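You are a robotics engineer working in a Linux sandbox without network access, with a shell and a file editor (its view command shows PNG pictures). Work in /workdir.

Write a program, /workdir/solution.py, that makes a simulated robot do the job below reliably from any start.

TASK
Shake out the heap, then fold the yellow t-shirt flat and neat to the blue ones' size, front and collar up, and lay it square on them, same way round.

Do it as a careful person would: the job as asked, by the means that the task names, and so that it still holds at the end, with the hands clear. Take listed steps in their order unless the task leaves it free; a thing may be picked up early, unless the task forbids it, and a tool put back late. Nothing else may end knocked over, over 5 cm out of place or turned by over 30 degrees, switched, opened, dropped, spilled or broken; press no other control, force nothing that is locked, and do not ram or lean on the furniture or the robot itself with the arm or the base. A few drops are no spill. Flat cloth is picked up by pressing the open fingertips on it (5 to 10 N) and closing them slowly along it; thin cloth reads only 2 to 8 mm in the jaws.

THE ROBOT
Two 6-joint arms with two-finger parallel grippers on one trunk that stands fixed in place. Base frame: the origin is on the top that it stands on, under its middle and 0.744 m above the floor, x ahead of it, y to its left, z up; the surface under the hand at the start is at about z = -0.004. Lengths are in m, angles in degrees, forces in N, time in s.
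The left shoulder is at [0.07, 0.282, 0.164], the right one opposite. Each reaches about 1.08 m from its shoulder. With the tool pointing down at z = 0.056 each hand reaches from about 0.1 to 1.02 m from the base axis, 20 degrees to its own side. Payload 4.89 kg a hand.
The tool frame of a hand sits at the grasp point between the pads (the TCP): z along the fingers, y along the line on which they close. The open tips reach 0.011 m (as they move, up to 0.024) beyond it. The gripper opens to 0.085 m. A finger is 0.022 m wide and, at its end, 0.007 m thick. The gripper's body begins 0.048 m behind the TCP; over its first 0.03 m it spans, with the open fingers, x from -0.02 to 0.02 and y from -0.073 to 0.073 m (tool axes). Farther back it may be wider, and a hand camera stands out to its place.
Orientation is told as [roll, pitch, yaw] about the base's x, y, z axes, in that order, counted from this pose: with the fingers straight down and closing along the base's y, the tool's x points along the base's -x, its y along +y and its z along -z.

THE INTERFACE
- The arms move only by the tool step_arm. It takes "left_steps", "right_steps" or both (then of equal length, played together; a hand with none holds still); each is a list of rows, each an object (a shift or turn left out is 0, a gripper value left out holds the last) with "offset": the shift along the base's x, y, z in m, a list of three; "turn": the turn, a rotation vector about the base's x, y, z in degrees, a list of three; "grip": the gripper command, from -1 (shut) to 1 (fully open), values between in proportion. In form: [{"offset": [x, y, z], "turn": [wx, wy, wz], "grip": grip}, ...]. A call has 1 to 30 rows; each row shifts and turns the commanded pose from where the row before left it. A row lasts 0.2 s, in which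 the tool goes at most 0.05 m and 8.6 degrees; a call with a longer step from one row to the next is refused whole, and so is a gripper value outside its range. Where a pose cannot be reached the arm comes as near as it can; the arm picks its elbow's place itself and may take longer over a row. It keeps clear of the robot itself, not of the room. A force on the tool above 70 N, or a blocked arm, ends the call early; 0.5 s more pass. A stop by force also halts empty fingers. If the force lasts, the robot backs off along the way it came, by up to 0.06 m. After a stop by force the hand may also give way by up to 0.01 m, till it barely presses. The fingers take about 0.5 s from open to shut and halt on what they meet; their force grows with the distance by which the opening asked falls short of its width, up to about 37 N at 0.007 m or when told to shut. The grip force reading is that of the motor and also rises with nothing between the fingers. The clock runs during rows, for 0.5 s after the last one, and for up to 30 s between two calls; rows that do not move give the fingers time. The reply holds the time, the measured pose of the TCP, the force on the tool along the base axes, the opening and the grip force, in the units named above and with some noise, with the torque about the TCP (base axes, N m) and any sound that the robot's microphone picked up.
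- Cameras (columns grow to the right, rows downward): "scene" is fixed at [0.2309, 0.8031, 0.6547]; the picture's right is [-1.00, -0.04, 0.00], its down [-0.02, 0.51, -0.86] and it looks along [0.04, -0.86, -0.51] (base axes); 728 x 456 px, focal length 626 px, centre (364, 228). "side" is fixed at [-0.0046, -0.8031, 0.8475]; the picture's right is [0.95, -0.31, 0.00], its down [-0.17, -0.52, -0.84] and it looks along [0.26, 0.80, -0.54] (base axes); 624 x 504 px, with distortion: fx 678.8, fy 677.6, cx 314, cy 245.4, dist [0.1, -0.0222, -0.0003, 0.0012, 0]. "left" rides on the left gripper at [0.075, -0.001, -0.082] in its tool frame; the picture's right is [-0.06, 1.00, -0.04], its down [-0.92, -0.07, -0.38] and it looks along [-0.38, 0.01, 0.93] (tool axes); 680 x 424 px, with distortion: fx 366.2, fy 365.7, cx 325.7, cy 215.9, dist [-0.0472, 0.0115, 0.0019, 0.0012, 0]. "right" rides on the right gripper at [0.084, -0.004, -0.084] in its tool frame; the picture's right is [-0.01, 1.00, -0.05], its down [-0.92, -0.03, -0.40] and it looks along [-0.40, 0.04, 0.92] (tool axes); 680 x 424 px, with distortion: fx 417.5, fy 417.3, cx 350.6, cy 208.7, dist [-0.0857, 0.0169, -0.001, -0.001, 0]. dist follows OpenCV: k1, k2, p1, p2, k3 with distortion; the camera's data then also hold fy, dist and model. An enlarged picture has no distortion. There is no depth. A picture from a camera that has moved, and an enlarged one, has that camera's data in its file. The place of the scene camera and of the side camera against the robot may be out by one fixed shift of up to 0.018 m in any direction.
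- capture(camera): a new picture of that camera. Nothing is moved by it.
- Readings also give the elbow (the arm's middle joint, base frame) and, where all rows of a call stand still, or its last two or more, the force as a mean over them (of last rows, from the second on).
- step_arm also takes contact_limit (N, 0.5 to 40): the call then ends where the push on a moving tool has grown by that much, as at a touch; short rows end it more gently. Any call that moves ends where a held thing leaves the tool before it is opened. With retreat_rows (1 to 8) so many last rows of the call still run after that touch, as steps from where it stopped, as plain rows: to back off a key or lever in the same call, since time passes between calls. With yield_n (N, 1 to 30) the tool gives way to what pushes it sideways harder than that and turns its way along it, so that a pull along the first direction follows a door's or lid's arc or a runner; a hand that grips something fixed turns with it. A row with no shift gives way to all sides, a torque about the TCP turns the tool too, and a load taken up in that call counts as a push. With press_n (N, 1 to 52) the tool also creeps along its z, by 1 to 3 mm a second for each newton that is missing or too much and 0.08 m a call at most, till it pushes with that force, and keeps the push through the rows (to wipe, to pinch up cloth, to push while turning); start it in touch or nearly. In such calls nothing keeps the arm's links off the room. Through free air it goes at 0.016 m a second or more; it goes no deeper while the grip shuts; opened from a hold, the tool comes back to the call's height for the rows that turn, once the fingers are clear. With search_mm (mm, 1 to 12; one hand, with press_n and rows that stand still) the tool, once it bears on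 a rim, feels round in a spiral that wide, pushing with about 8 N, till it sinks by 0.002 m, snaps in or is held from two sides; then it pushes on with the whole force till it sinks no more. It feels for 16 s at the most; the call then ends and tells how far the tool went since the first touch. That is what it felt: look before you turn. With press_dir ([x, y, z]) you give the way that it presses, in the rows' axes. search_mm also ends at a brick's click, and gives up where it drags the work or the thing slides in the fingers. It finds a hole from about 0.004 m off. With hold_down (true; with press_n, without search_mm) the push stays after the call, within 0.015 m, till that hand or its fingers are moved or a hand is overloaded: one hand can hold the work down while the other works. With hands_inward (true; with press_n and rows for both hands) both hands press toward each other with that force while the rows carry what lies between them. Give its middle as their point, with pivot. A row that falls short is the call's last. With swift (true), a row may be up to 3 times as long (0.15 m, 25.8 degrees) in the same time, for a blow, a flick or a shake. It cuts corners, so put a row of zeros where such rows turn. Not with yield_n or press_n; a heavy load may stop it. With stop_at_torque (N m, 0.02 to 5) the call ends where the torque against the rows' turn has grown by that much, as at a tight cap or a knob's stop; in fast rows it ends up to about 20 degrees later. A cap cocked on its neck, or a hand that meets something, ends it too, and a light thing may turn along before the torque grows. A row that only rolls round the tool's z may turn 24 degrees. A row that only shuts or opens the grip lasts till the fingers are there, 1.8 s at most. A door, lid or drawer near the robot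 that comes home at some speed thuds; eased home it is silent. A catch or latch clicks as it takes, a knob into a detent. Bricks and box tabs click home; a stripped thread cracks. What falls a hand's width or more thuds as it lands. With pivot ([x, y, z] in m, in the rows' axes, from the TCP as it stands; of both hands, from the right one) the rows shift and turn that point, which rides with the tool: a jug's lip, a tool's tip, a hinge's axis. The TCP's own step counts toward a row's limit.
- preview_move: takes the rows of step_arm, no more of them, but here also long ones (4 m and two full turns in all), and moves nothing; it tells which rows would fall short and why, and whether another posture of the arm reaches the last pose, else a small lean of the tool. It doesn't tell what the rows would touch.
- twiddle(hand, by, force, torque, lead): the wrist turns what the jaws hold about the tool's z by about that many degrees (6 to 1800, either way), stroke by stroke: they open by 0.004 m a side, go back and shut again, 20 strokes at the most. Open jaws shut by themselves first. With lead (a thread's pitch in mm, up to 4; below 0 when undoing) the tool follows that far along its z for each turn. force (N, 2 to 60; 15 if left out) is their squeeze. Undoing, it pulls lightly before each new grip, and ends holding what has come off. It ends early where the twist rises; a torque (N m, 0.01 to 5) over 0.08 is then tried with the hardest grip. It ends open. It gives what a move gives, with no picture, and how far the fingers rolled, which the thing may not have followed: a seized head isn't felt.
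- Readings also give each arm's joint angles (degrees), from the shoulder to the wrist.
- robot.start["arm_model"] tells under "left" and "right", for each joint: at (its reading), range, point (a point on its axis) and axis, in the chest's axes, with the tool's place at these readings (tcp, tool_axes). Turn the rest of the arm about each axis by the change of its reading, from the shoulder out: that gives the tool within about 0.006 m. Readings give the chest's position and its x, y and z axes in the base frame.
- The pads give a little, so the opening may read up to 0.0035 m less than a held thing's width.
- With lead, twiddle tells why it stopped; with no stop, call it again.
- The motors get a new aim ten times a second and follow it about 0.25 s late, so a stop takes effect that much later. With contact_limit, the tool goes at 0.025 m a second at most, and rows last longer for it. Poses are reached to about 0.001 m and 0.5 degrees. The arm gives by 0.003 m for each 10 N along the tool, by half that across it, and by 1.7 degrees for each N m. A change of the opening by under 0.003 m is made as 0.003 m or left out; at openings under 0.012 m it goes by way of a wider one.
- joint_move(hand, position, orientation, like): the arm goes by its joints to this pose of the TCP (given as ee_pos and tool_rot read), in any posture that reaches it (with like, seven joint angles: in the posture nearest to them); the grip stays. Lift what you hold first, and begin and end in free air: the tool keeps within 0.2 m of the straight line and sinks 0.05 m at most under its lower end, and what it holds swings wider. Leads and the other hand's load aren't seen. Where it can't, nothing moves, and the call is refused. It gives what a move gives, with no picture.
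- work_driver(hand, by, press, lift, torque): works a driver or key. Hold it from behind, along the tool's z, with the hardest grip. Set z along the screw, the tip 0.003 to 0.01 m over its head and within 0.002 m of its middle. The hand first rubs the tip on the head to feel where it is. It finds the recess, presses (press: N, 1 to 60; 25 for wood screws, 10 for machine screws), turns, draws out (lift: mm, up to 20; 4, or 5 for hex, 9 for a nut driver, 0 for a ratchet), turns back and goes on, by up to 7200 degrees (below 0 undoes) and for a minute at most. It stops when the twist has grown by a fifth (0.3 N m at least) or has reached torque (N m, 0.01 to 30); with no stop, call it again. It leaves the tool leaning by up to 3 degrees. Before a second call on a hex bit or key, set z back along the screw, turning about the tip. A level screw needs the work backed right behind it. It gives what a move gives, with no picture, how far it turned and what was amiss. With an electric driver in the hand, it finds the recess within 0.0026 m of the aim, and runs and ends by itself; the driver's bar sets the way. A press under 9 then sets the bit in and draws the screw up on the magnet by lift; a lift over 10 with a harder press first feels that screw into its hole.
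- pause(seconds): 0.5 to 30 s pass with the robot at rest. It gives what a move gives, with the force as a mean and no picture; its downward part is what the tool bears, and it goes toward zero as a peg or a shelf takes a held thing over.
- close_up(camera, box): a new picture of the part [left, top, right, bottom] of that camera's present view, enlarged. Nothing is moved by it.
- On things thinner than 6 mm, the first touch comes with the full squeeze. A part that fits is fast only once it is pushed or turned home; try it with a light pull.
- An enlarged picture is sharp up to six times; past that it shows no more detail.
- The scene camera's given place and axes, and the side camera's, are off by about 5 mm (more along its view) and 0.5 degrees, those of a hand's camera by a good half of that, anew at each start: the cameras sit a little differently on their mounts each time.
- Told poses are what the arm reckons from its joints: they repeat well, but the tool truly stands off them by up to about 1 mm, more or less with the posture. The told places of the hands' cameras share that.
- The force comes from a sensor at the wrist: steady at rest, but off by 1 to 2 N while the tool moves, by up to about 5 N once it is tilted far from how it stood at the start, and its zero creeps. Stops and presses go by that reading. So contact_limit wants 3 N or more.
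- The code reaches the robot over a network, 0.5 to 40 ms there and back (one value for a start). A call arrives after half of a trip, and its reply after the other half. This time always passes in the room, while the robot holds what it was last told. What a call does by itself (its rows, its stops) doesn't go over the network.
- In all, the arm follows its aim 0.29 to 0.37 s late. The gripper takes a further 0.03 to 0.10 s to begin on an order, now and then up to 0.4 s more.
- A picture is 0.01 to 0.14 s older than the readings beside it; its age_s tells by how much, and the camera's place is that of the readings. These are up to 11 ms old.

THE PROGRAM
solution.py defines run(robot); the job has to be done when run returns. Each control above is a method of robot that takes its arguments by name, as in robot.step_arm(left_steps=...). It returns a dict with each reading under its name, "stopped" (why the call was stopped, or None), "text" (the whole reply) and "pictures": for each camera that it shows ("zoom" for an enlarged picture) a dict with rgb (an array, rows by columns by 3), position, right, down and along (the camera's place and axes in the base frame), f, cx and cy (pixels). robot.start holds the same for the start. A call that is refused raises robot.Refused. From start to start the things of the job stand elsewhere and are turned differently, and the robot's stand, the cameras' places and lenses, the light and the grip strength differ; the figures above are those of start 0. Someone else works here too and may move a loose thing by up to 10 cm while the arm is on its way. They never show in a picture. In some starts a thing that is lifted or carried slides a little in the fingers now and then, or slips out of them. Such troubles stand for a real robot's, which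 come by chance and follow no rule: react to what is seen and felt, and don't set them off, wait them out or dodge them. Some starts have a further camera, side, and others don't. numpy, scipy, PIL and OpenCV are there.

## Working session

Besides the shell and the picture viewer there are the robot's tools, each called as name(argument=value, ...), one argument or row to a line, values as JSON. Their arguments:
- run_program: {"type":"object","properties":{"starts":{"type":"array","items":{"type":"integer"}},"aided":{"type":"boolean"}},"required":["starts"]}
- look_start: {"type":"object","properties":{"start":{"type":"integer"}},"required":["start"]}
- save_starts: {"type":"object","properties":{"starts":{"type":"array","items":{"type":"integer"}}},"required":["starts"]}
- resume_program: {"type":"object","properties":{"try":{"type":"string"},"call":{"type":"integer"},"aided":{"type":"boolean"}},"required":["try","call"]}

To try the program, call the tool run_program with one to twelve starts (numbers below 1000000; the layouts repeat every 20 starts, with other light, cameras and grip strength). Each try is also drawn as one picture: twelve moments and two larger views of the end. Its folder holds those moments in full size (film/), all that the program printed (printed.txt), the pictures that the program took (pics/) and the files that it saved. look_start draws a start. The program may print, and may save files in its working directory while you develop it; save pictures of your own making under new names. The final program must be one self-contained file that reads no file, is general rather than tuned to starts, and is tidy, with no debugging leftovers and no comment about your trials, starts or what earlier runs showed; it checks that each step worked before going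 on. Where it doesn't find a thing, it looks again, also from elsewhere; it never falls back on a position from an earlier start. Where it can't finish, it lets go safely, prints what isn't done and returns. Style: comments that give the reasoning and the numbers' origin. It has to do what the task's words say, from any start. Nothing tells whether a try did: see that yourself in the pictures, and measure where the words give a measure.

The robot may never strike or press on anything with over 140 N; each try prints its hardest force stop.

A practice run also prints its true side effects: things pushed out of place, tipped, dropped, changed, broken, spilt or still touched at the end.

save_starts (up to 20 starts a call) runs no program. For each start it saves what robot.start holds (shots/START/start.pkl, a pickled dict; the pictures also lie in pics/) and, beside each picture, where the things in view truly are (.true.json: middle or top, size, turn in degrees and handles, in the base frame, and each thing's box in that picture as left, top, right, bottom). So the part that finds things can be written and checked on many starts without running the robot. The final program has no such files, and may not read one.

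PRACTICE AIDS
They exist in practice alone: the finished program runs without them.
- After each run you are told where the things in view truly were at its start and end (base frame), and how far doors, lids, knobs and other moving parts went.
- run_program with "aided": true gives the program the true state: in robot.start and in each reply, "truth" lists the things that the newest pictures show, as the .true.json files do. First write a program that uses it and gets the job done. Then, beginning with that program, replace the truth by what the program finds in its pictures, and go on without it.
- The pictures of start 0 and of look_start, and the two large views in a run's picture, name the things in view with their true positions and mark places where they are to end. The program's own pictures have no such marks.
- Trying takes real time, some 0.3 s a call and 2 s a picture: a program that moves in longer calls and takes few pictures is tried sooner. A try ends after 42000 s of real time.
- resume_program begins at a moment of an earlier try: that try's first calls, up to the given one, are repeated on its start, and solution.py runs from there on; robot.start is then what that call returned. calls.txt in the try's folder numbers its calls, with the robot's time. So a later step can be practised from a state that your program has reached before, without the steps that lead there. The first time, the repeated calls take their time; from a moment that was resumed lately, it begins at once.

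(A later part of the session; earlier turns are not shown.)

```bash
cd /workdir && cat src/80_job.py
```

```text
# ---------------------------------------------------------------------------- the job

class Folder(Observer):
    """Each step looks at the shirt, moves it once, and leaves it lying on the table."""

    def __init__(self, robot):
        super().__init__(robot)
        self.ranked, self.ranked_for = {}, None
        self.tried = []  # where the hands have gone for the shirt in vain since it was last lifted
        self.tolerance = 0.016  # for the folded shirt's size and place; it grows with each attempt
        self.trim = 0.0  # how much narrower than the pile it is folded, after it has come out too wide

    def places(self, ranking):
        """A ranking of places takes some seconds, so it is kept while the pile stays where it is."""
        if self.ranked_for is None or np.linalg.norm(self.ranked_for - self.pile.middle) > 0.02:
            self.ranked, self.ranked_for = {}, self.pile.middle
        if ranking not in self.ranked:
            self.ranked[ranking] = ranking(self.room, self.stance, self.pile)
        return self.ranked[ranking]

    def best_laying(self, options, hanging, holders=None):
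        """Of the options (cost, holds, end, ahead), the one that costs least with its plan."""
        best, bound = (None, None), np.inf
        for option in sorted(options, key=lambda one: one[0])[:120]:
            if option[0] < bound - 1:
                tracks = laying_tracks(option[1], hanging, *option[2:], self.room.table_z)
                plan = plan_tracks(self.room, tracks[:, -4:] if holders else tracks, self.stance, holders, bound - option[0])
                if plan:
                    best, bound = (plan, option[1:]), option[0] + plan.cost
        return best

    def take_up(self, options, hanging, floor):
        """Pinches the shirt for the best of the options; gives that and its plan, or two Nones.
        Where a pinch has missed, it bites deeper the next time; after that, the place is left alone."""
        def tries(hold):
            return sum(np.linalg.norm(hold.rim - rim) < 0.03 for rim in self.tried)

        options = [(cost, [hold._replace(bite=hold.bite + 0.012 * tries(hold)) for hold in holds], end, ahead)
                   for cost, holds, end, ahead in options if max(map(tries, holds)) < 2]
        plan, option = self.best_laying(options, hanging)
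        if plan:
            self.tried += [hold.rim for hold in option[0]]
            if not self.pinch(plan, floor):
                raise Missed
            self.tried = []
        return plan, option

    def shake_and_lay(self, options, hanging, floor=0.11):
        """Takes the shirt up, shakes it and lays it down. Gives the way it was drawn, or None if
        none of the options can be reached."""
        plan, option = self.take_up(options, hanging, floor)
        if plan is None:
            return None
        holds, end, ahead = option
        self.shirt_area = np.vstack([self.shirt_area, end])
        self.follow(plan.stances[3:-4], CARRY_ROW)
        if len(holds) == 2:
            tracks = laying_tracks(holds, hanging, end, ahead, self.room.table_z, self.pull_taut())
            taut = plan_tracks(self.room, tracks[:, -4:], self.stance, plan.hands)
            if taut and self.room.is_free([self.stance, taut.stances[0]]):
                plan = taut
            self.follow(plan.stances[-5:-4])
        self.shake()
        self.finish(plan, -4, LAY_ROW)
        side = 0.24 if len(holds) == 2 else 0.08
        self.shirt_area = placed([[0.02, side], [0.02, -side], [-hanging, side], [-hanging, -side]], end, ahead)
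        return ahead

    def draw_out(self, mask, drawn, bite):
        """Hangs the shirt up by one tip and lays it in a line. What hung lowest, and so lies last,
        is a hem corner or a cuff; that tip is the one to take the next time."""
        tips, pile = tips_of(mask), depth_inside(polygon_mask(corners_of(self.pile)))
        last = min((rim @ drawn for rim, _, _ in tips), default=0.0)
        # A little chance keeps the shirt from landing again and again where the next step fails.
        places = [place._replace(cost=place.cost + RANDOM.uniform(0, 3)) for place in self.places(line_places)[:8]]
        options = []
        for rim, out, angle in tips:
            on_pile = sample(pile, rim - bite * out)[0] > 0  # then the fingers stay clear of the blue cloth
            holds = [Hold(rim, out, bite, (PILE_HEIGHT + 0.005) * on_pile)]
            cost = angle / 10 + 100 * (rim @ drawn - last) + 20 * on_pile
            options += [(cost + place.cost, holds, place.origin, place.along) for place in places]
        return self.shake_and_lay(options, LINE_LENGTH, 0.16)

    def spread_by_ends(self, mask, drawn):
        """Stretches the shirt between the two ends of its line. It then hangs flat but for one fold."""
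        tips = sorted(tips_of(mask), key=lambda tip: tip[0] @ drawn)
        if np.linalg.norm(tips[0][0] - tips[-1][0]) < 0.43:
            return None
        holds = [Hold(rim, unit(out + sign * drawn), BITE) for (rim, out, _), sign in ((tips[0], -1), (tips[-1], 1))]
        options = [(place.cost - 2 * perp(place.along) @ unit(pair[0].rim - pair[1].rim), pair, place.origin, place.along)
                   for pair in (holds, holds[::-1]) for place in self.places(spread_places)]
        return self.shake_and_lay(options, SPREAD_LENGTH)

    def lay_flat(self, view, mask, shirt, by_hem, direct):
        """Hangs the shirt up by its hem or its shoulders. Lays it directly on its front where it can be
        folded, or else turned as far as possible toward that place."""
        sign = 1 if by_hem else -1
        holds = []
        for side in (sign, -sign):  # the first is on the left, seen from the shirt's middle
            across = side * perp(shirt.down)
            if by_hem:
                point = rim_near(mask, on_shirt(shirt, (HEM - [0.035, 0]) * [1, side]), across)
                point, out = point - 0.02 * across + 0.03 * shirt.down, shirt.down
            else:
                point, out = on_shirt(shirt, SHOULDER * [1, side]), unit(0.4 * across - shirt.down)
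            holds.append(Hold(rim_near(mask, point, out), out, BITE))
        if front_is_up(view, mask, shirt):
            holds.reverse()
        held = HEM[0] * shirt.size - BITE if by_hem else SHOULDER[0] + BITE
        hanging = held + 0.01 if by_hem else HEM[0] * shirt.size - held
        final = self.places(folding_places)
        choices = [(place.cost, 1, place) for place in final] if direct else [
            (place.cost - 30 * face * place.along @ final[0].along, face, place)
            for place in self.places(flat_places) for face in (1, -1)]
        return self.shake_and_lay([(cost, holds[::face], place.origin + held * place.along, sign * place.along)
                                   for cost, face, place in choices], hanging)

    def ready_to_fold(self, view, mask, shirt, lays):
        moves = folding_moves(shirt, self.pile, self.room.table_z, mask) if lies_flat(view, mask, shirt, lays) else []
        if lays >= 3:  # the pile may stand where only one hand fits over it
            del moves[1:2]
        return bool(moves) and all(plan_tracks(self.room, tracks, self.stance) for tracks in moves)

    def shake_out(self):
        """Works the shirt from any state to lying flat on its front; gives its mask and its shape."""
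        drawn = self.free_the_hands()  # the way that the shirt was last laid
        hung, lays = int(drawn.any()), 0  # how often in a row it was laid by one hand, or flat
        hem_first = True  # the two ends take turns, since a twist stays in the end that is held
        for _ in range(20):
            view, mask = self.find_the_shirt()
            shirt, laid = fit_shirt(mask), None
            # A crumpled shirt covers under half of its 0.145 square metres, and its rim follows the
            # outline for less than 0.7 m, by chance.
            known = area_of(mask) > 0.075 and shirt.matched.sum() > 68
            if known and self.ready_to_fold(view, mask, shirt, lays):
                return mask, shirt
            # One that stays narrow is twisted, and has to be hung up by a corner again.
            hopeful = known and lays < (6 if area_of(mask) > 0.12 else 2)
            try:
                for direct, by_hem in itertools.product((True, False), (hem_first, not hem_first)):
                    if hopeful and worst_gap(shirt, HEM if by_hem else SHOULDER, 0.06) < 0.03:
                        laid = self.lay_flat(view, mask, shirt, by_hem, direct)
                    if laid is not None:
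                        hem_first = not by_hem
                        break
                lays = 0 if laid is None else lays + 1
                if laid is None and hung >= 2:
                    laid = self.spread_by_ends(mask, drawn)
                if laid is None and not hung:  # two hands have laid it badly, so it starts over from another tip
                    drawn = placed(drawn, 0, direction(RANDOM.choice([-35, 35])))
                drawn = self.draw_out(mask, drawn, BITE if drawn.any() else 0.04) if laid is None else laid
                hung = hung + 1 if laid is None else 0
            except Missed:
                continue
            if drawn is None:
                self.tried = []
                raise Failed("no tip of the shirt can be caught")
        raise Failed("the shirt doesn't come to lie flat")

    def free_the_hands(self):
        """If the shirt has slipped from one hand, the other lays it in a line. Else it is set down."""
        holders = [hand for hand in HANDS if self.holds_cloth(hand)]
        now = by_hand(self.stance)[holders[0]] if len(holders) == 1 else None
        if now is not None and now[2] > 0.08:
            hold = Hold(now[:2], direction(now[3] + 90), BITE)
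            options = [(place.cost, [hold], place.origin, place.along) for place in self.places(line_places)]
            plan, option = self.best_laying(options, LINE_LENGTH, holders)
            if plan:
                self.travel(plan.stances[0], 0.4)
                self.finish(plan, 1, LAY_ROW)
                self.shirt_area = np.array([option[1], option[1] - LINE_LENGTH * option[2]])
                return option[2]
        self.let_go()
        return np.zeros(2)

    def pinch_layers(self, tracks_for, mask, thickness, one_hand_will_do=False):
        """Pinches the shirt, looking again after a miss. The last time, less thickness will do."""
        for least in (thickness, thickness, thickness / 3):
            tracks = tracks_for(mask)
            plan = plan_near(self.room, tracks, self.stance)
            if one_hand_will_do and not plan:
                plan = plan_near(self.room, [np.mean(tracks, 0)], self.stance)
            if not plan:
                raise Failed("the hands can't reach the shirt where it lies")
            if self.pinch(plan, thickness=least):
                return plan
            mask = self.find_the_shirt(0.007)[1]
        raise Failed("the fingers don't catch the cloth")

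    def fold_side(self, mask, shirt, side, beneath):
        """A cuff that was turned under lies on top after the fold. Its bend would make a lump, so it is patted flat."""
        table_z, width, tuck = self.room.table_z, self.pile.width - self.trim, tuck_of(mask, shirt, side)
        plan = self.pinch_layers(functools.partial(side_fold_tracks, shirt, side, width, table_z, beneath), mask, 0.0012)
        self.finish(plan, 3, FOLD_ROW, 0.04)
        if tuck > 0.018:
            out = side * perp(shirt.down)
            bend = on_shirt(shirt, [CUFF[0], 0]) + (width - 2 * BULGE - CUFF[1] * shirt.size + tuck) * out
            spots = bend + np.array([[-0.02, 0.015], [0.015, 0.015], [0.025, 0.045]]) @ [shirt.down, out]
            self.pat(spots, shirt.down, 0.002 + beneath / 3)

    def fold(self, mask, shirt):
        """Both sides go in over the back, then the hem goes up to the collar. Two layers of cloth
        read at least 1.5 mm in the jaws, and four layers 2.1 mm."""
        self.tolerance += 0.002  # so that the shirt gets onto the pile in the end, even if not at its best
        shirt = centred_on_collar(mask, shirt)
        first = max((1, -1), key=functools.partial(tuck_of, mask, shirt))
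        self.fold_side(mask, shirt, first, 0.0)
        self.fold_side(self.find_the_shirt(0.007)[1], shirt, -first, 0.009)  # onto the first sleeve
        mask, strip = self.check_fold(strip_of(shirt, self.pile.width - self.trim), 0.007, finished=False)
        plan = self.pinch_layers(functools.partial(half_fold_tracks, strip, self.room.table_z), mask, 0.0021)
        self.finish(plan, 3, FOLD_ROW)
        return self.check_fold(halved(strip), 0.012, finished=True)

    def check_fold(self, expected, height, finished):
        """The mask and the Parcel of the shirt, if it is folded as expected."""
        def look():
            view, mask = self.find_the_shirt(height)
            return mask, folded_square(view, mask, expected, self.tolerance, finished)

        self.shirt_area = corners_of(expected) + 0.02 * expected.up  # from that side, the hem's shadow shows
        return self.insist(look, 2)

    def stack(self, mask, parcel):
        """Carries the folded shirt onto the pile. Its eight layers read 5 mm or more in the jaws, which
        open wide at the end so that they spread the fold out again."""
        self.find_the_pile()
        tracks_for = functools.partial(stacking_tracks, parcel, self.pile, self.room.table_z)
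        plan = self.pinch_layers(tracks_for, mask, 0.005, one_hand_will_do=True)
        self.follow(plan.stances[3:7], FOLD_ROW)
        self.finish(plan, 7, (0.03, 8.3), 0.06)
        self.shirt_area = corners_of(self.pile)
        # The fingers leave two humps in the fold, and air stays under the chest.
        middle, up, humps = self.pile.middle, self.pile.up, 0.016 - parcel.length / 2
        self.pat(placed([[humps, -0.048], [humps, 0.048]], middle, up), perp(up), PILE_HEIGHT + 0.006)
        self.pat(placed([[-0.04, 0], [0.02, 0]], middle, up), perp(up), PILE_HEIGHT + 0.01)

    def insist(self, step, attempts, until=np.inf):
        """Repeats a step that fails, so often at most, and not after that time on the robot's clock."""
        for left in reversed(range(attempts)):
            try:
                return step()
            except Failed as failure:
                if not left or self.reading["time_s"] > until:
                    raise
                print("Trying again:", failure)

    def fold_and_check(self):
        def look():
            view, mask = self.find_the_shirt(0.02)
            excess = fit_parcel(mask, self.pile.up).width - self.pile.width
            self.trim = np.clip(self.trim + excess / 5, -0.004, 0.012)  # only a part of it would come again
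            # The task allows 2.5 cm, and the cameras may be out by 3 mm.
            check_on_pile(view, mask, self.pile, min(self.tolerance, 0.022))

        self.insist(lambda: self.stack(*self.fold(*self.shake_out())), 10, 2400)
        self.insist(look, 2)

    def work(self):
        """Once through takes about 300 s. A shirt that lies badly on the pile is only taken off again
        while there is ample time to get it back there."""
        self.insist(self.survey, 3, 300)
        self.insist(self.fold_and_check, 6, 1500)


def run(robot):
    folder = Folder(robot)
    try:
        folder.work()
    except Failed as failure:
        print("Not done: the shirt doesn't lie neatly folded on the pile:", failure)
        with contextlib.suppress(Failed):
            folder.let_go()
```

```bash
cd /workdir && ls runs/042_start243 && cat runs/042_start243/printed.txt | head -40 && sed -n 1,80p runs/042_start243/log.txt | cut -c1-260
```

```text
calls.txt
cap_002_left_.pkl
cap_004_right_.pkl
cap_006_right_.pkl
cap_008_right_.pkl
cap_014_left_calibrate.pkl
cap_016_left_calibrate.pkl
cap_018_right_calibrate.pkl
cap_020_right_calibrate.pkl
cap_022_right_free_the_hands.pkl
cap_031_right_draw_out.pkl
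cap_040_right_draw_out.pkl
cap_048_right_draw_out.pkl
cap_055_right_spread_by_ends.pkl
cap_065_right_free_the_hands.pkl
cap_074_left_draw_out.pkl
cap_083_left_draw_out.pkl
cap_094_right_spread_by_ends.pkl
cap_103_right_draw_out.pkl
cap_112_right_draw_out.pkl
cap_121_right_draw_out.pkl
cap_132_right_spread_by_ends.pkl
cap_141_left_draw_out.pkl
cap_150_right_draw_out.pkl
cap_162_right_spread_by_ends.pkl
cap_174_right_lay_flat.pkl
cap_186_right_lay_flat.pkl
cap_197_right_lay_flat.pkl
cap_206_right_fold.pkl
cap_215_left_fold.pkl
cap_222_right_fold.pkl
cap_224_right_stack.pkl
cap_236_right_stack.pkl
film
film.png
log.txt
pics
printed.txt
seen_006_blue_.pkl
seen_008_yellow_.pkl
seen_022_yellow_free_the_hands.pkl
seen_031_yellow_draw_out.pkl
seen_040_yellow_draw_out.pkl
seen_048_yellow_draw_out.pkl
seen_055_yellow_spread_by_ends.pkl
seen_065_yellow_free_the_hands.pkl
seen_074_yellow_draw_out.pkl
seen_083_yellow_draw_out.pkl
seen_094_yellow_spread_by_ends.pkl
seen_103_yellow_draw_out.pkl
seen_112_yellow_draw_out.pkl
seen_121_yellow_draw_out.pkl
seen_132_yellow_spread_by_ends.pkl
seen_141_yellow_draw_out.pkl
seen_150_yellow_draw_out.pkl
seen_162_yellow_spread_by_ends.pkl
seen_174_yellow_lay_flat.pkl
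seen_186_yellow_lay_flat.pkl
seen_197_yellow_lay_flat.pkl
seen_206_yellow_fold.pkl
seen_215_yellow_fold.pkl
seen_222_yellow_fold.pkl
seen_224_blue_stack.pkl
seen_236_yellow_stack.pkl
solution.py
start.pkl
Trying again: stopped in row 5 (right hand): the force on the tool passed its limit at 100 N (the readings are from after the stop); the commanded pose is now the measured one
[    2    2.3 #1]   6r swift=True l:[0.3845,0.5245,0.5284] F[0.5,0.8,0.9] o85.2 r:[0.4714,-0.4702,0.364] F[0.1,-0.1,-0.1] o85.2 R[[0.8,23.8,-60.0],[0.0,0.1,0.0]]
[    3    2.3 #2]   cap left  [[0.118, -0.049, 0.002], [0.143, -0.058, -0.005], [0.201, -0.131, -0.005], [0.133, 0.062, -0.004]] [0.196, -0.027, -0.004] 0.21 0.095
[    9    6.7 #3]   5r swift=True l:[0.3852,0.524,0.5284] F[0.2,0.5,0.6] o85.2 r:[0.3084,-0.0005,0.3688] F[-0.1,0.1,-2.7] o85.2 R[[0.9,24.1,-60.0],[-0.9,32.1,-0.3]]
[   10    6.7 #4]   cap right  [[0.118, -0.049, 0.002], [0.143, -0.058, -0.005], [0.201, -0.131, -0.005], [0.133, 0.062, -0.004]] [0.196, -0.027, -0.004] 0.21 0.095
[   12    9.2 #5]   4r swift=True l:[0.3847,0.5251,0.5284] F[0.5,0.4,1.3] o85.2 r:[0.4139,-0.3135,0.3771] F[-0.3,0.1,-1.7] o85.2 R[[0.9,24.1,-60.0],[-0.5,20.4,0.0]]
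[   12    9.2 #6]   cap right  [[0.118, -0.049, 0.002], [0.143, -0.058, -0.005], [0.201, -0.131, -0.005], [0.133, 0.062, -0.004]] [0.196, -0.027, -0.004] 0.21 0.095
[   13    9.2 #6] == fit_pile [[0.406, -0.344], [0.996, 0.087], 0.208, 0.174] cpu 0.1
[   21   13.4 #7]   4r swift=True l:[0.3854,0.5242,0.5283] F[0.9,0.5,1.5] o85.2 r:[0.3086,0.0,0.3689] F[-0.1,-0.4,-2.2] o85.2 R[[0.9,24.1,-60.0],[-0.6,32.0,-0.2]]
[   22   13.4 #8]   cap right  [[0.118, -0.049, 0.002], [0.143, -0.058, -0.005], [0.201, -0.131, -0.005], [0.133, 0.062, -0.004]] [0.196, -0.027, -0.004] 0.21 0.095
[   25   16.2 #9]   9r swift=True l:[0.3799,0.0494,0.0641] F[-0.1,-0.1,0.6] o40.0 r:[0.2529,-0.1903,0.3996] F[-0.1,0.4,0.2] o85.2 R[[-0.1,0.3,-49.1],[0.0,-0.1,50.2]]
[   25   17.1 #10]   1r l:[0.3807,0.0497,0.0395] F[-0.1,-0.3,0.5] o40.0 r:[0.2529,-0.1901,0.3995] F[-0.1,0.3,0.5] o85.2 R[[-0.1,0.1,-49.1],[0.0,-0.1,50.2]]
[   26   19.2 #11]   8r contact_limit=4.0 l:[0.3805,0.0497,0.0165] F[-0.2,0.1,1.2] o40.0 r:[0.2529,-0.1902,0.3995] F[0.0,0.5,0.7] o85.2 stopped in row 8 (left hand): the force on the tool changed by as much as was asked; the commanded pose now lies on the row'
[   27   20.1 #12]   1r l:[0.3802,0.0499,0.0627] F[-0.3,0.3,0.1] o40.0 r:[0.253,-0.1902,0.3995] F[0.0,0.5,0.5] o85.2 R[[0.0,-0.1,-49.1],[0.0,-0.1,50.2]]
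[   27   20.1 #12] >> calibrate left [0.156, -0.031]
[   29   22.2 #13]   7r swift=True l:[0.1386,-0.0677,0.4283] F[0.3,1.9,0.1] o84.8 r:[0.3198,-0.2708,0.4003] F[0.6,0.6,0.2] o85.2 R[[1.2,24.0,-119.8],[0.1,-0.1,30.1]]
[   29   22.2 #14]   cap left calibrate [[0.118, -0.049, 0.002], [0.143, -0.058, -0.005], [0.201, -0.131, -0.005], [0.133, 0.062, -0.004]] [0.196, -0.027, -0.004] 0.21 0.095
[   31   25.2 #15]   11r swift=True l:[0.1745,0.0047,0.4277] F[-1.4,-1.4,0.7] o84.8 r:[0.3198,-0.2706,0.4003] F[0.3,0.4,0.2] o85.2 R[[1.0,24.1,60.1],[0.1,-0.1,30.2]]
[   32   25.2 #16]   cap left calibrate [[0.118, -0.049, 0.002], [0.143, -0.058, -0.005], [0.201, -0.131, -0.005], [0.133, 0.062, -0.004]] [0.196, -0.027, -0.004] 0.21 0.095
[   32   25.2 #16] == shift_between [0.0, -0.002] cpu 0.1
[   32   25.2 #16] == calibrate None cpu 0.2
[   32   25.2 #16] >> calibrate right [0.156, -0.031]
[   34   27.5 #17]   7r swift=True l:[0.3207,0.2692,0.4] F[-0.1,0.1,0.3] o84.8 r:[0.1573,-0.0819,0.4372] F[0.9,-0.4,-0.2] o85.2 R[[-0.1,-0.1,-30.0],[-0.4,20.1,-90.2]]
[   34   27.5 #18]   cap right calibrate [[0.118, -0.049, 0.002], [0.143, -0.058, -0.005], [0.201, -0.131, -0.005], [0.133, 0.062, -0.004]] [0.196, -0.027, -0.004] 0.21 0.095
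[   36   30.5 #19]   11r swift=True l:[0.3206,0.2692,0.4] F[-0.4,0.2,0.1] o84.8 r:[0.1551,0.018,0.4373] F[-0.5,0.6,0.5] o85.2 R[[0.1,-0.1,-30.0],[-0.6,20.3,90.0]]
[   37   30.5 #20]   cap right calibrate [[0.118, -0.049, 0.002], [0.143, -0.058, -0.005], [0.201, -0.131, -0.005], [0.133, 0.062, -0.004]] [0.196, -0.027, -0.004] 0.21 0.095
[   37   30.5 #20] == shift_between [-0.002, 0.006] cpu 0.1
[   37   30.5 #20] == calibrate None cpu 0.2
[   37   30.5 #20] >> free_the_hands
[   37   30.5 #20] == free_the_hands [0.0, 0.0] cpu 0.0
[   45   34.5 #21]   3r swift=True l:[0.3207,0.269,0.4] F[-0.3,-0.1,0.3] o84.8 r:[0.2983,-0.073,0.4045] F[-0.9,0.1,-1.0] o85.2 R[[0.1,-0.1,-30.1],[13.9,-0.6,119.9]]
[   46   34.5 #22]   cap right free_the_hands [[0.118, -0.049, 0.002], [0.143, -0.058, -0.005], [0.201, -0.131, -0.005], [0.133, 0.062, -0.004]] [0.196, -0.027, -0.004] 0.21 0.095
[   47   34.5 #22] >> draw_out [0.0, 0.0] 0.04
[   47   34.5 #22] == best_laying [[0.731, ['left'], '<(11, 2, 6)>'], [[[[0.249, -0.001], [1.0, -0.009], 0.04, 0.0]], [0.463, 0.262], [0.5, 0.866]]] cpu 0.0
[   52   38.4 #23]   9r swift=True l:[0.2401,-0.0024,0.0669] F[0.1,-0.4,0.4] o60.0 r:[0.4541,-0.3517,0.4001] F[0.0,-0.2,0.2] o85.2 R[[-0.2,0.0,-90.6],[0.2,0.0,10.0]]
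[   63   39.7 #24]   3r l:[0.2404,-0.0021,0.0171] F[0.6,-0.6,3.8] o60.0 r:[0.454,-0.3517,0.4001] F[0.0,0.2,0.2] o85.2 R[[-0.2,-0.1,-90.6],[0.2,0.0,10.0]]
[   92   41.4 #25]   5r l:[0.2124,-0.0016,0.0223] F[2.0,0.1,4.4] o5.2 r:[0.454,-0.3516,0.4001] F[0.2,0.1,0.1] o85.2 R[[0.0,-0.2,-90.8],[0.2,0.0,10.1]]
[   92   41.4 #25] == pinch True cpu 0.0
[  122   43.7 #26]   8r swift=True l:[0.2058,-0.1846,0.5583] F[-0.5,-0.6,-0.4] o4.8 r:[0.454,-0.3517,0.4002] F[0.1,0.0,0.0] o85.2 R[[-10.0,-0.3,-30.3],[0.2,0.0,10.1]]
[  143   45.7 #27]   6r swift=True l:[0.2061,-0.1854,0.5587] F[-0.1,-0.8,-0.4] o4.8 r:[0.454,-0.3519,0.4001] F[0.0,-0.2,0.1] o85.2 R[[-10.2,-0.3,-30.2],[0.2,0.0,10.1]]
[  184   49.2 #28]   14r swift=True l:[0.4661,0.2739,0.0318] F[-2.1,-2.2,0.8] o4.8 r:[0.4541,-0.3518,0.4001] F[0.3,0.0,0.3] o85.2 R[[-32.0,-8.3,-24.9],[0.2,0.0,10.0]]
[  205   50.9 #29]   4r l:[0.4789,0.3069,0.0805] F[-2.1,-2.0,0.3] o22.0 r:[0.454,-0.3518,0.4001] F[-0.2,-0.1,0.5] o85.2 R[[-31.6,-8.1,-24.8],[0.2,0.0,10.1]]
[  205   50.9 #29] == draw_out [0.5, 0.866] cpu 1.0
[  207   53.0 #30]   7r swift=True l:[0.4544,0.3493,0.2495] F[0.0,0.0,0.2] o22.0 r:[0.3886,0.0341,0.3768] F[-0.1,0.2,-1.4] o85.2 R[[0.1,-0.2,-10.2],[-1.0,20.0,-29.9]]
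[  207   53.0 #31]   cap right draw_out [[0.263, -0.062, -0.004], [0.312, -0.146, -0.002], [0.428, 0.031, -0.004], [0.382, 0.168, -0.005]] [0.471, 0.245, -0.005] 0.41 0.031
[  208   53.0 #31] >> draw_out [0.5, 0.866] 0.028
[  208   53.0 #31] == best_laying [[0.335, ['left'], '<(11, 2, 6)>'], [[[[0.314, -0.149], [0.007, -1.0], 0.028, 0.0]], [0.444, 0.327], [0.259, 0.966]]] cpu 0.0
[  211   57.0 #32]   8r swift=True l:[0.315,-0.1464,0.0655] F[0.0,0.1,0.1] o48.0 r:[0.3563,-0.4721,0.3999] F[0.4,-0.3,-0.1] o85.2 R[[-0.1,-0.1,0.2],[0.0,0.0,-10.0]]
[  218   58.2 #33]   3r l:[0.3153,-0.1466,0.0173] F[-0.9,-0.3,5.2] o48.4 r:[0.3563,-0.4722,0.3999] F[0.4,-0.4,0.2] o85.2 R[[0.0,-0.1,0.3],[0.1,0.0,-10.0]]
[  237   59.9 #34]   5r l:[0.3153,-0.1245,0.0206] F[0.2,-0.4,1.5] o2.8 r:[0.3563,-0.4721,0.3999] F[0.2,-0.5,-0.4] o85.2 R[[0.0,0.0,0.3],[0.1,0.0,-10.0]]
[  237   59.9 #34] == pinch True cpu 0.0
[  257   62.2 #35]   8r swift=True l:[0.3114,-0.1722,0.5582] F[-0.8,-0.2,-0.3] o2.8 r:[0.3563,-0.4722,0.3999] F[0.3,-0.3,-0.1] o85.2 R[[-9.6,-0.1,-15.0],[0.0,0.0,-10.0]]
[  274   64.2 #36]   6r swift=True l:[0.3119,-0.1725,0.5583] F[-0.4,-0.4,-0.4] o2.8 r:[0.3563,-0.4721,0.3999] F[0.2,-0.3,0.2] o85.2 R[[-10.0,-0.3,-15.0],[0.0,0.0,-10.0]]
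[  307   67.7 #37]   14r swift=True l:[0.4485,0.3372,0.0298] F[-2.0,-2.5,0.4] o2.8 r:[0.3564,-0.4721,0.3999] F[0.8,0.2,0.0] o85.2 R[[-31.1,-0.1,-15.1],[0.1,0.0,-10.0]]
[  320   69.4 #38]   4r l:[0.4574,0.3714,0.0788] F[-1.5,-2.4,0.1] o22.0 r:[0.3563,-0.4721,0.3999] F[0.5,-0.3,0.0] o85.2 R[[-31.0,-0.1,-15.1],[0.0,0.1,-10.0]]
[  320   69.4 #38] == draw_out [0.259, 0.966] cpu 0.2
[  322   72.6 #39]   11r swift=True l:[0.4557,0.4888,0.2488] F[0.0,-0.3,0.4] o22.0 r:[0.4262,0.1571,0.3833] F[-0.1,-0.6,-1.7] o85.2 R[[0.0,-0.1,9.9],[-11.6,14.2,-31.5]]
[  322   72.6 #40]   cap right draw_out [[0.343, 0.063, 0.014], [0.44, 0.33, 0.005], [0.355, 0.016, -0.001], [0.29, -0.097, -0.005]] [0.454, -0.108, 0.006] 0.51 0.04
[  323   72.6 #40] >> spread_by_ends [0.259, 0.966]
[  333   72.6 #40] == best_laying [None, None] cpu 0.0
[  333   72.6 #40] == spread_by_ends None cpu 9.6
[  333   72.6 #40] >> draw_out [0.259, 0.966] 0.028
[  333   72.6 #40] == best_laying [[0.335, ['left'], '<(11, 2, 6)>'], [[[[0.339, -0.191], [-0.985, 0.174], 0.028, 0.0]], [0.316, -0.147], [-0.259, -0.966]]] cpu 0.0
[  342   87.7 #41]   15r swift=True l:[0.3452,-0.1929,0.0653] F[0.2,0.0,0.0] o48.0 r:[0.0589,-0.821,0.5494] F[-0.1,0.3,-0.1] o85.2 R[[0.0,0.0,-100.0],[-0.1,0.1,-89.9]]
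[  344   89.1 #42]   3r l:[0.3452,-0.1928,0.0154] F[-0.2,0.2,0.6] o48.0 r:[0.0589,-0.821,0.5493] F[-0.1,0.1,0.1] o85.2 R[[0.1,0.0,-100.0],[-0.1,0.1,-89.9]]
[  344   90.0 #43]   1r l:[0.3452,-0.1928,0.0154] F[-0.4,0.7,2.8] o48.0 r:[0.0589,-0.821,0.5494] F[-0.1,-0.1,-0.1] o85.2 R[[0.0,0.0,-100.0],[-0.1,0.1,-89.9]]
[  346   91.9 #44]   5r l:[0.3667,-0.1968,0.0179] F[-0.6,-0.5,0.6] o0.0 r:[0.0589,-0.821,0.5493] F[-0.4,0.1,0.3] o85.2 R[[0.0,0.0,-100.1],[-0.1,0.1,-89.9]]
[  347   93.4 #45]   4r l:[0.3454,-0.1931,0.0172] F[0.5,-0.4,0.1] o48.0 r:[0.0589,-0.821,0.5493] F[0.1,0.1,0.2] o85.2 R[[-0.1,0.0,-100.1],[-0.1,0.1,-89.9]]
[  348   94.3 #46]   1r l:[0.3452,-0.1929,0.0653] F[0.4,0.0,0.2] o48.0 r:[0.0589,-0.821,0.5493] F[-0.2,0.1,0.0] o85.2 R[[0.1,-0.1,-100.1],[-0.1,0.1,-89.9]]
[  348   94.3 #46] == pinch False cpu 0.0
[  348   94.3 #46] !! draw_out Missed()
[  351   97.5 #47]   12r swift=True l:[0.4557,0.3495,0.2486] F[0.0,0.1,0.3] o48.0 r:[0.4263,0.0484,0.3765] F[-0.5,-0.1,-1.6] o85.2 R[[-0.5,-0.3,-10.2],[-1.1,20.3,0.0]]
[  351   97.5 #48]   cap right draw_out [[0.343, 0.063, 0.014], [0.44, 0.33, 0.005], [0.355, 0.016, -0.001], [0.29, -0.097, -0.005]] [0.454, -0.108, 0.006] 0.51 0.04
[  352   97.5 #48] >> spread_by_ends [0.259, 0.966]
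[  352   97.5 #48] == best_laying [[5.621, ['left', 'right'], '<(11, 2, 6)>'], [[[[0.443, 0.349], [0.067, 0.998], 0.028, 0.0], [[0.373, -0.227], [-0.529, -0.848], 0.028, 0.0]], [0.464, 0.049], [0.996, 0.089]]] cpu 0.2
[  354  100.4 #49]   6r swift=True l:[0.4455,0.3436,0.0651] F[0.1,0.2,0.5] o48.0 r:[0.3735,-0.2247,0.0659] F[0.3,0.0,0.4] o48.0 R[[0.2,-0.2,-4.2],[-0.1,0.2,-32.1]]
[  366  101.7 #50]   3r l:[0.4457,0.3433,0.0171] F[-1.4,0.6,6.3] o48.4 r:[0.3748,-0.2243,0.0178] F[0.2,-0.5,5.8] o48.4 R[[0.0,-0.3,-4.2],[-0.2,-0.1,-32.2]]
[  392  103.4 #51]   5r l:[0.4434,0.3219,0.0205] F[0.5,0.7,1.8] o2.4 r:[0.3857,-0.206,0.0207] F[-0.1,-0.5,-0.1] o0.0 R[[0.0,-0.5,-3.9],[-0.2,-0.2,-32.3]]
[  411  104.9 #52]   4r l:[0.4452,0.3435,0.0188] F[0.0,-0.2,0.5] o48.0 r:[0.3741,-0.2238,0.0199] F[0.7,0.2,0.0] o48.4 R[[0.0,-0.2,-4.0],[-0.1,-0.2,-32.2]]
[  420  105.8 #53]   1r l:[0.4449,0.3438,0.0645] F[-0.2,0.4,0.0] o48.0 r:[0.3731,-0.2246,0.0655] F[-0.1,-0.2,-0.4] o48.4 R[[0.0,-0.2,-3.9],[0.0,-0.2,-32.2]]
[  420  105.8 #53] == pinch False cpu 0.0
```

```bash
cd /workdir && cat src/20_arm.py src/45_room.py src/55_plan.py
```

```text
# ---------------------------------------------------------------------------- the robot's body
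# Link lengths are those of robot.start["arm_model"]; the two arms mirror each other.
SIDE = {"left": 1.0, "right": -1.0}
BASE = {"left": np.array([0.06, 0.42, 0.164]), "right": np.array([0.06, -0.42, 0.164])}
UPPER_ARM, FOREARM, WRIST, HAND_LENGTH = 0.425, 0.392, 0.1, 0.242
INSET_UPPER, INSET_FORE, INSET_WRIST = 0.138, 0.007, 0.134  # links' offsets toward the middle
FULL_OPEN = 0.085

# Each arm is a chain of balls: base, shoulder, upper arm, elbow, forearm, wrist, hand, the
# fingers' links, the camera, the cable box and the fingertips. The radii are the housings' half widths.
BALL_RADII = np.array([0.075, 0.066] + [0.066] * 2 + [0.055] * 5 + [0.062] * 3 + [0.044] * 5
                      + [0.046] * 6 + [0.043] * 3 + [0.026] * 2 + [0.026, 0.024] + [0.012] * 2)
# Its own parts the robot keeps farther apart than that, as preview_move tells: most at the big joints.
KEEP_OUT = BALL_RADII + ([0.03] + [0.04] * 4 + [0.03, 0.022, 0.028] + [0.04] * 4 + [0.016] * 7
                         + [0.008] * 11 + [0.024] * 2)
ROOT, MOVING, FRONT = slice(0, 7), slice(4, None), slice(17, -2)
# The camera mast between the arms: foot, bracket, and a pole that leans back by 13 degrees.
MAST = np.array([[0, 0, 0.03], [0.05, 0, 0.1], [-0.01, 0, 0.1], [-0.07, 0, 0.1]]
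                + [[-0.23 * (z - 0.1), 0, z] for z in np.arange(0.16, 0.9, 0.06)])
MAST_RADII = np.array([0.055] + [0.036] * 3 + [0.028] * (len(MAST) - 4))


def tip_reach(opening):
    """How far the fingertips stand beyond the TCP: 11 mm open and 24 mm shut, along the arc
    of the fingers' 57 mm links."""
    return math.sqrt(0.0571 ** 2 - (opening / 2 - 0.0054) ** 2) - 0.0324


def arm_balls(hand, poses):
    """Inverse kinematics, elbow up. Gives the balls' centres for each pose, and the slack to the
    arm's reach and joint ranges in m (2 mm count for a degree); below 0 it can't be reached."""
    poses = np.atleast_2d(poses)
    tcp, (tool_x, tool_y, tool_z) = poses[:, :3], np.moveaxis(tool_axes(poses), -1, 0)
    base, side = BASE[hand] + 0 * tcp, SIDE[hand]
    wrist3 = tcp - HAND_LENGTH * tool_z
    away = (wrist3 - base).T
    radius = np.maximum(np.hypot(away[0], away[1]), INSET_WRIST)
    swing = np.arctan2(away[1], away[0]) + side * np.arcsin(INSET_WRIST / radius)
    ahead = np.stack([np.cos(swing), np.sin(swing), 0 * swing], 1)
    inward = side * ahead[:, [1, 0, 2]] * [1, -1, 0]
    wrist_axis = side * unit(np.cross(inward, tool_z))
    wrist2 = wrist3 - WRIST * wrist_axis
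    out, up = np.vecdot(wrist2 - base, ahead), wrist2[:, 2] - base[:, 2]
    span = np.hypot(out, up)
    cosine = (UPPER_ARM ** 2 + span ** 2 - FOREARM ** 2) / (2 * UPPER_ARM * span)
    lift = (np.arctan2(out, up) - np.arccos(np.clip(cosine, -1, 1)))[:, None]
    elbow = base + UPPER_ARM * (np.sin(lift) * ahead + np.cos(lift) * UP)
    wrist1 = wrist2 - INSET_WRIST * inward
    roll = np.degrees(np.arctan2(-np.vecdot(tool_y, wrist_axis), -np.vecdot(tool_x, wrist_axis)))
    plain_roll = poses[:, 3] - np.degrees(swing)
    roll = plain_roll + wrap(roll - plain_roll)
    slack = np.min([0.805 - span, span - 0.15, radius - 0.16, (172 - np.abs(roll)) * 0.002,
                    (150 - np.abs(np.degrees(swing))) * 0.002, (0.9 - np.abs(np.vecdot(tool_z, inward))) * 0.2], axis=0)
    # Each row of balls: where it starts, its direction, and how far along that they lie.
    rows = [(base, UP + 0 * tcp, [-0.11, 0]), (base, inward, [0.08, 0.145]),
            (base + INSET_UPPER * inward, elbow - base, np.arange(1, 6) / 6), (elbow, inward, [0.145, 0.08, 0.02]),
            (elbow + INSET_FORE * inward, wrist1 - elbow, np.arange(1, 6) / 6), (wrist1, inward, [-0.01, 0.06]),
            (wrist2, wrist_axis, [-0.015, 0.04]), (wrist3, tool_z, [-0.015, 0.035, 0.08, 0.12, 0.16]),
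            (tcp - 0.05 * tool_z, tool_y, [-0.04, 0.04]), (tcp - 0.098 * tool_z, tool_x, [0.086]),
            (tcp - 0.11 * tool_z, tool_x, [-0.045]), (tcp, tool_y, [-0.035, 0.035])]
    balls = np.concatenate([start + np.reshape(steps, (-1, 1, 1)) * along for start, along, steps in rows])
    return balls.swapaxes(0, 1), slack


def ball_gap(a, a_radii, b, b_radii):
    """The smallest gap between two sets of balls, for each pose. For a distance d and summed radii
    r it takes (d * d - r * r) / 2r, which is one matrix product, and is true for small gaps."""
    one, other = np.ones((*a.shape[:-1], 6), np.float32), np.ones((*b.shape[:-1], 6), np.float32)
    one[..., :3], one[..., 3], one[..., 4] = a, a_radii, np.vecdot(a, a) - a_radii ** 2
    other[..., :3], other[..., 3], other[..., 5] = -2 * b, -2 * b_radii, np.vecdot(b, b) - b_radii ** 2
    gaps = one @ np.ascontiguousarray(np.swapaxes(other, -1, -2))
    gaps *= np.float32(0.5 / (a_radii[:, None] + b_radii))
    return gaps.min((-1, -2))


def arms_gap(one, other):
    return ball_gap(one, KEEP_OUT, other, KEEP_OUT)




# ---------------------------------------------------------------------------- the room
# The arms stand on square plates 0.2 m wide, and the camera mast on a round foot between them.
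FEET = (np.abs(np.abs(MAP_XY - [0.06, 0]) - [0, 0.42]).max(-1) < 0.104) | (np.linalg.norm(MAP_XY, axis=-1) < 0.055)


class Room:
    """What is known of the surroundings, and how far the arms stay from them."""

    def __init__(self, wall_normal, wall_distance):
        self.wall_normal, self.wall_distance = wall_normal, wall_distance
        self.grain = perp(wall_normal)  # the wood's grain runs along the wall, to the left
        self.left_edge = BASE["left"][:2] @ self.grain + 0.1  # until it is seen: the arm stands on the table
        self.table_z = 0.0
        self.space = None  # how far each cell lies inside the bare table

    def table(self, beyond_right_arm=0.0):
        """The mask of the table's top. At the back and on the right, it is sure to reach as far as
        the robot's feet stand on it."""
        feet = np.array([BASE["left"][:2], BASE["right"][:2]])
        ahead, left = MAP_XY @ self.wall_normal, MAP_XY @ self.grain
        top = (ahead < self.wall_distance - 0.012) & (ahead > min(*feet @ self.wall_normal, 0) - 0.05)
        return top & (left < self.left_edge - 0.012) & (left > feet[1] @ self.grain - beyond_right_arm)

    def arm_clearance(self, hand, poses):
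        """The balls of one arm, and its least gap to the room, the mast, itself or its limits."""
        balls, slack = arm_balls(hand, poses)
        moving, radii = balls[:, MOVING], BALL_RADII[MOVING]
        # A framed board hangs on the wall from about 0.35 m up and stands out by 2 cm.
        wall = self.wall_distance - moving[..., :2] @ self.wall_normal - 0.02 * (moving[..., 2] > 0.3)
        wall = np.minimum(wall, self.left_edge + 0.1 - moving[..., :2] @ self.grain)  # the fridge stands there
        gaps = [slack, (wall - radii).min(1) - 0.005,
                (moving[..., 2] - radii)[:, :-2].min(1) - self.table_z,  # the fingertips may touch it
                ball_gap(moving, radii, MAST, MAST_RADII) - 0.018,
                ball_gap(balls[:, FRONT], KEEP_OUT[FRONT], balls[:, ROOT], KEEP_OUT[ROOT])]
        return balls, np.min(gaps, axis=0)

    def clearance(self, paths):
        """The least gap at each moment of both hands' paths; a path of one pose holds still."""
        (left, left_gap), (right, right_gap) = (self.arm_clearance(h, paths[h]) for h in HANDS)
        return np.minimum(np.minimum(left_gap, right_gap), arms_gap(left, right))

    def is_free(self, stances, gap=0.0):
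        return self.clearance(by_hand(blend(stances, (0.03, 10.0)))).min() >= gap


# ---------------------------------------------------------------------------- planning a move with cloth
# A "track" lists the poses of one pair of fingertips during a move: open on the cloth, shut, along
# the way, where they let go, and where they have stroked the cloth flat. The planner picks the hand
# for each track, which way round it grips, and the lean at each step that is nearest to the track's
# and keeps the arms clear. It adds a pose drawn back from the cloth at both ends.
LEANS = np.array([lean for lean in itertools.product((0, -10, 10, -19, 19, -31, 31, -45, 45, -60, 60), repeat=2)
                  if math.hypot(*lean) <= 60], float)  # sideways, and toward the outer finger
# With this much more yaw, leaning toward a finger turns the hand just about the rim that it holds.
LEAN_YAWS = -2 * np.degrees(np.arctan(np.tan(np.radians(LEANS) / 2).prod(1)))
LEAN_CHANGES = ((LEANS[:, None] - LEANS) ** 2).sum(-1) / 40 ** 2
# Hands that are close together keep their sideways lean, or they would fan out the layers they hold.
ROLL_CHANGES = np.abs(LEANS[:, None, 0] - LEANS[:, 0]) / 3
# Both fingertips have to be near the table to pinch, so the hand may hardly lean along its jaws:
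# least of all inward, which lifts the outer finger over the lowest layers of cloth.
PINCH_COSTS = np.where((LEANS[:, 1] >= -10) & (LEANS[:, 1] < 20) & (np.abs(LEANS[:, 0]) < 35),
                       np.maximum(LEANS[:, 1] / 10, -LEANS[:, 1] / 2) ** 2 + (LEANS[:, 0] / 22) ** 4, np.inf)
MARGIN = 0.006  # kept at a track's poses, so that the ways between them are clear too
SHUT_REACH = tip_reach(0.0)
RELEASE = 0.022  # the opening that frees the cloth without disturbing it
Plan = collections.namedtuple("Plan", "cost hands stances")
# For each lean: a step's own cost, the least cost from there to the track's end, poses and balls.
Step = collections.namedtuple("Step", "costs to_go poses balls")


def from_tips(tips, openings=0.0):
    """TCP poses that bring the fingertips, with their lowest corner, to these poses."""
    poses = np.array(tips, float)
    axes = tool_axes(poses)
    poses[..., :3] -= SHUT_REACH * axes[..., 2]
    poses[..., 2] += 0.011 * np.abs(axes[..., 2, 0]) + (0.007 + openings / 2) * np.abs(axes[..., 2, 1])
    return poses


def steps_of(room, hand, track, turn, pinches, opening, changes):
    """The Steps of a track with the grip turned so far, or None if one of them can't be taken."""
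    openings = np.full(len(track) + 1 + pinches, opening)
    openings[:2] += 2 * np.linalg.norm(track[1, :2] - track[0, :2]) * pinches
    openings[-2:] = RELEASE
    track = np.vstack([track[:int(pinches)], track, track[-1:]])
    tips = np.tile(track, (len(LEANS), 1, 1))
    tips[..., 3] += turn + LEAN_YAWS[:, None]
    sideways = direction(track[:, 3])
    tips[..., 4:] = LEANS[:, None, :1] * sideways + LEANS[:, None, 1:] * perp(sideways)
    misses = ((tips[..., 4:] - track[:, 4:]) ** 2).sum(-1) / 30 ** 2
    poses = from_tips(tips, openings)
    for end in (0, -1) if pinches else (-1,):
        poses[:, end, :3] += 0.02 * UP - 0.03 * tool_axes(poses[:, end])[..., 2]
    balls, gaps = room.arm_clearance(hand, poses.reshape(-1, 6))
    balls, costs = balls.reshape(*misses.shape, -1, 3), np.where(gaps.reshape(misses.shape) >= MARGIN, misses, np.inf)
    costs[:, 0] += PINCH_COSTS if pinches else 0
    steps = []
    # The lean stays the same from coming down to shutting, and from letting go to drawing back.
    for part in np.split(np.arange(len(track)), range(3 if pinches else 1, len(track) - 2))[::-1]:
        own, later = costs[:, part].sum(1), (changes + steps[0].to_go).min(1) if steps else 0.0
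        steps.insert(0, Step(own, own + later, poses[:, part], balls[:, part]))
    return steps if np.isfinite(steps[0].to_go.min()) else None


def pair_up(room, left_steps, right_steps, changes, limit):
    """Cheap leans that keep the arms apart, found step by step: (cost, stances), or None."""
    total, stances, before = 0.0, [], None
    for left, right in zip(left_steps, right_steps):
        so_far = total + (changes[before[0]][:, None] + changes[before[1]] if before else 0 * changes)
        costs = so_far + left.to_go[:, None] + right.to_go
        order = np.argsort(costs, axis=None)[:(costs < limit).sum()]

        def apart():
            for batch in np.split(order, [1, 40, 250, 800]):
                i, j = np.unravel_index(batch, costs.shape)
                clear = arms_gap(left.balls[i], right.balls[j]).min(1) >= MARGIN
                yield from list(zip(i[clear], j[clear]))[:16:2]

        for before in apart():
            part = np.stack([left.poses[before[0]], right.poses[before[1]]], 1)
            if not stances or room.is_free([stances[-1], part[0]]):
                break
        else:
            return None
        total = so_far[before] + left.costs[before[0]] + right.costs[before[1]]
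        stances += list(part)
    return total, np.array(stances)


def resting_poses(room, hand, now):
    """Where an idle hand may wait, the nearest first."""
    poses = np.vstack([RESTS[hand], now]) if now[2] > 0.15 else RESTS[hand]
    poses = poses[room.arm_clearance(hand, poses)[1] >= MARGIN]
    return poses[np.argsort(np.linalg.norm(poses[:, :3] - now[:3], axis=1))]


def with_idle_hand(room, hand, poses, stance, gap=0.08):
    """Stances for one hand's poses, with the other hand waiting well out of the way; or None."""
    idle = OTHER[hand]
    way = blend([poses[0], *poses], (0.05, 15.0))
    balls = arm_balls(hand, way)[0]
    for rest in resting_poses(room, idle, by_hand(stance)[idle]):
        rest_balls = arm_balls(idle, rest)[0]
        over_cloth = np.linalg.norm(rest_balls[0, FRONT, None, :2] - way[:, :2], axis=-1).min() < 0.2
        if not over_cloth and arms_gap(balls, rest_balls).min() >= MARGIN and \
                ball_gap(balls, BALL_RADII, rest_balls[:, FRONT], BALL_RADII[FRONT] + gap).min() >= 0:
            return np.array([[p if h == hand else rest for h in HANDS] for p in poses])
    return None


def plan_tracks(room, tracks, stance, holders=None, limit=np.inf, opening=0.0):
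    """The cheapest Plan under the limit, or None. The tracks begin with a pinch, unless the holders
    grip the cloth already, or the fingers keep an opening."""
    best, tracks, pinches = None, np.array(tracks), not (holders or opening)
    # No finger may come down on the pile or the robot's feet. Within 3.5 cm, their links may nudge the pile.
    fingers = np.concatenate([2 * tracks[:, :1] - tracks[:, 1:2], tracks], 1)
    gaps = np.where(fingers[..., 2] < room.table_z + PILE_HEIGHT, sample(room.space, fingers[..., :2]), np.inf)
    if gaps[:, :3].min() < 0.012:
        return None
    crowding = (max(0.035 - gaps.min(), 0) / 0.01) ** 2
    limit -= crowding
    changes = LEAN_CHANGES + ROLL_CHANGES * (0 < np.linalg.norm(tracks[0, 1, :2] - tracks[-1, 1, :2]) < 0.2)
    for hands in [holders] if holders else itertools.permutations(HANDS, len(tracks)):
        ways = {}
        for hand, track in zip(hands, tracks):
            if holders:
                turns = [180.0 * round((by_hand(stance)[hand][3] - track[0, 3]) / 180)]
            else:
                middle = 180.0 * math.floor((heading(track[0, :2] - BASE[hand][:2]) - track[:, 3].mean()) / 180)
                turns = [middle, middle + 180] if all(ways.values()) else []
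            ways[hand] = list(filter(None, (steps_of(room, hand, track, turn, pinches, opening, changes) for turn in turns)))
        for chosen in itertools.product(*(ways[hand] for hand in HANDS if hand in ways)):
            cost = sum(steps[0].to_go.min() for steps in chosen)
            if cost >= limit:
                continue
            if len(chosen) == 2:
                cost, stances = pair_up(room, *chosen, changes, limit) or (np.inf, None)
            else:
                poses = np.vstack([step.poses[step.to_go.argmin()] for step in chosen[0]])
                stances = with_idle_hand(room, hands[0], poses, stance)
            if stances is not None and (len(chosen) == 2 or room.is_free(stances)):
                best, limit = Plan(cost + crowding, tuple(hands), stances), cost
    return best


def plan_near(room, tracks, stance):
    """A Plan for the tracks, or else for tracks up to 8 mm beside them, which take the cloth just
    as far by another spot; or None."""
    for distance in np.linspace(0, 0.008, 25):
        shifted = np.array(tracks)
        shifted[..., :2] += distance * direction(shifted[..., 3] + RANDOM.uniform(0, 360, (len(tracks), 1)))
        plan = plan_tracks(room, shifted, stance)
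        if plan:
            return plan
    return None
```

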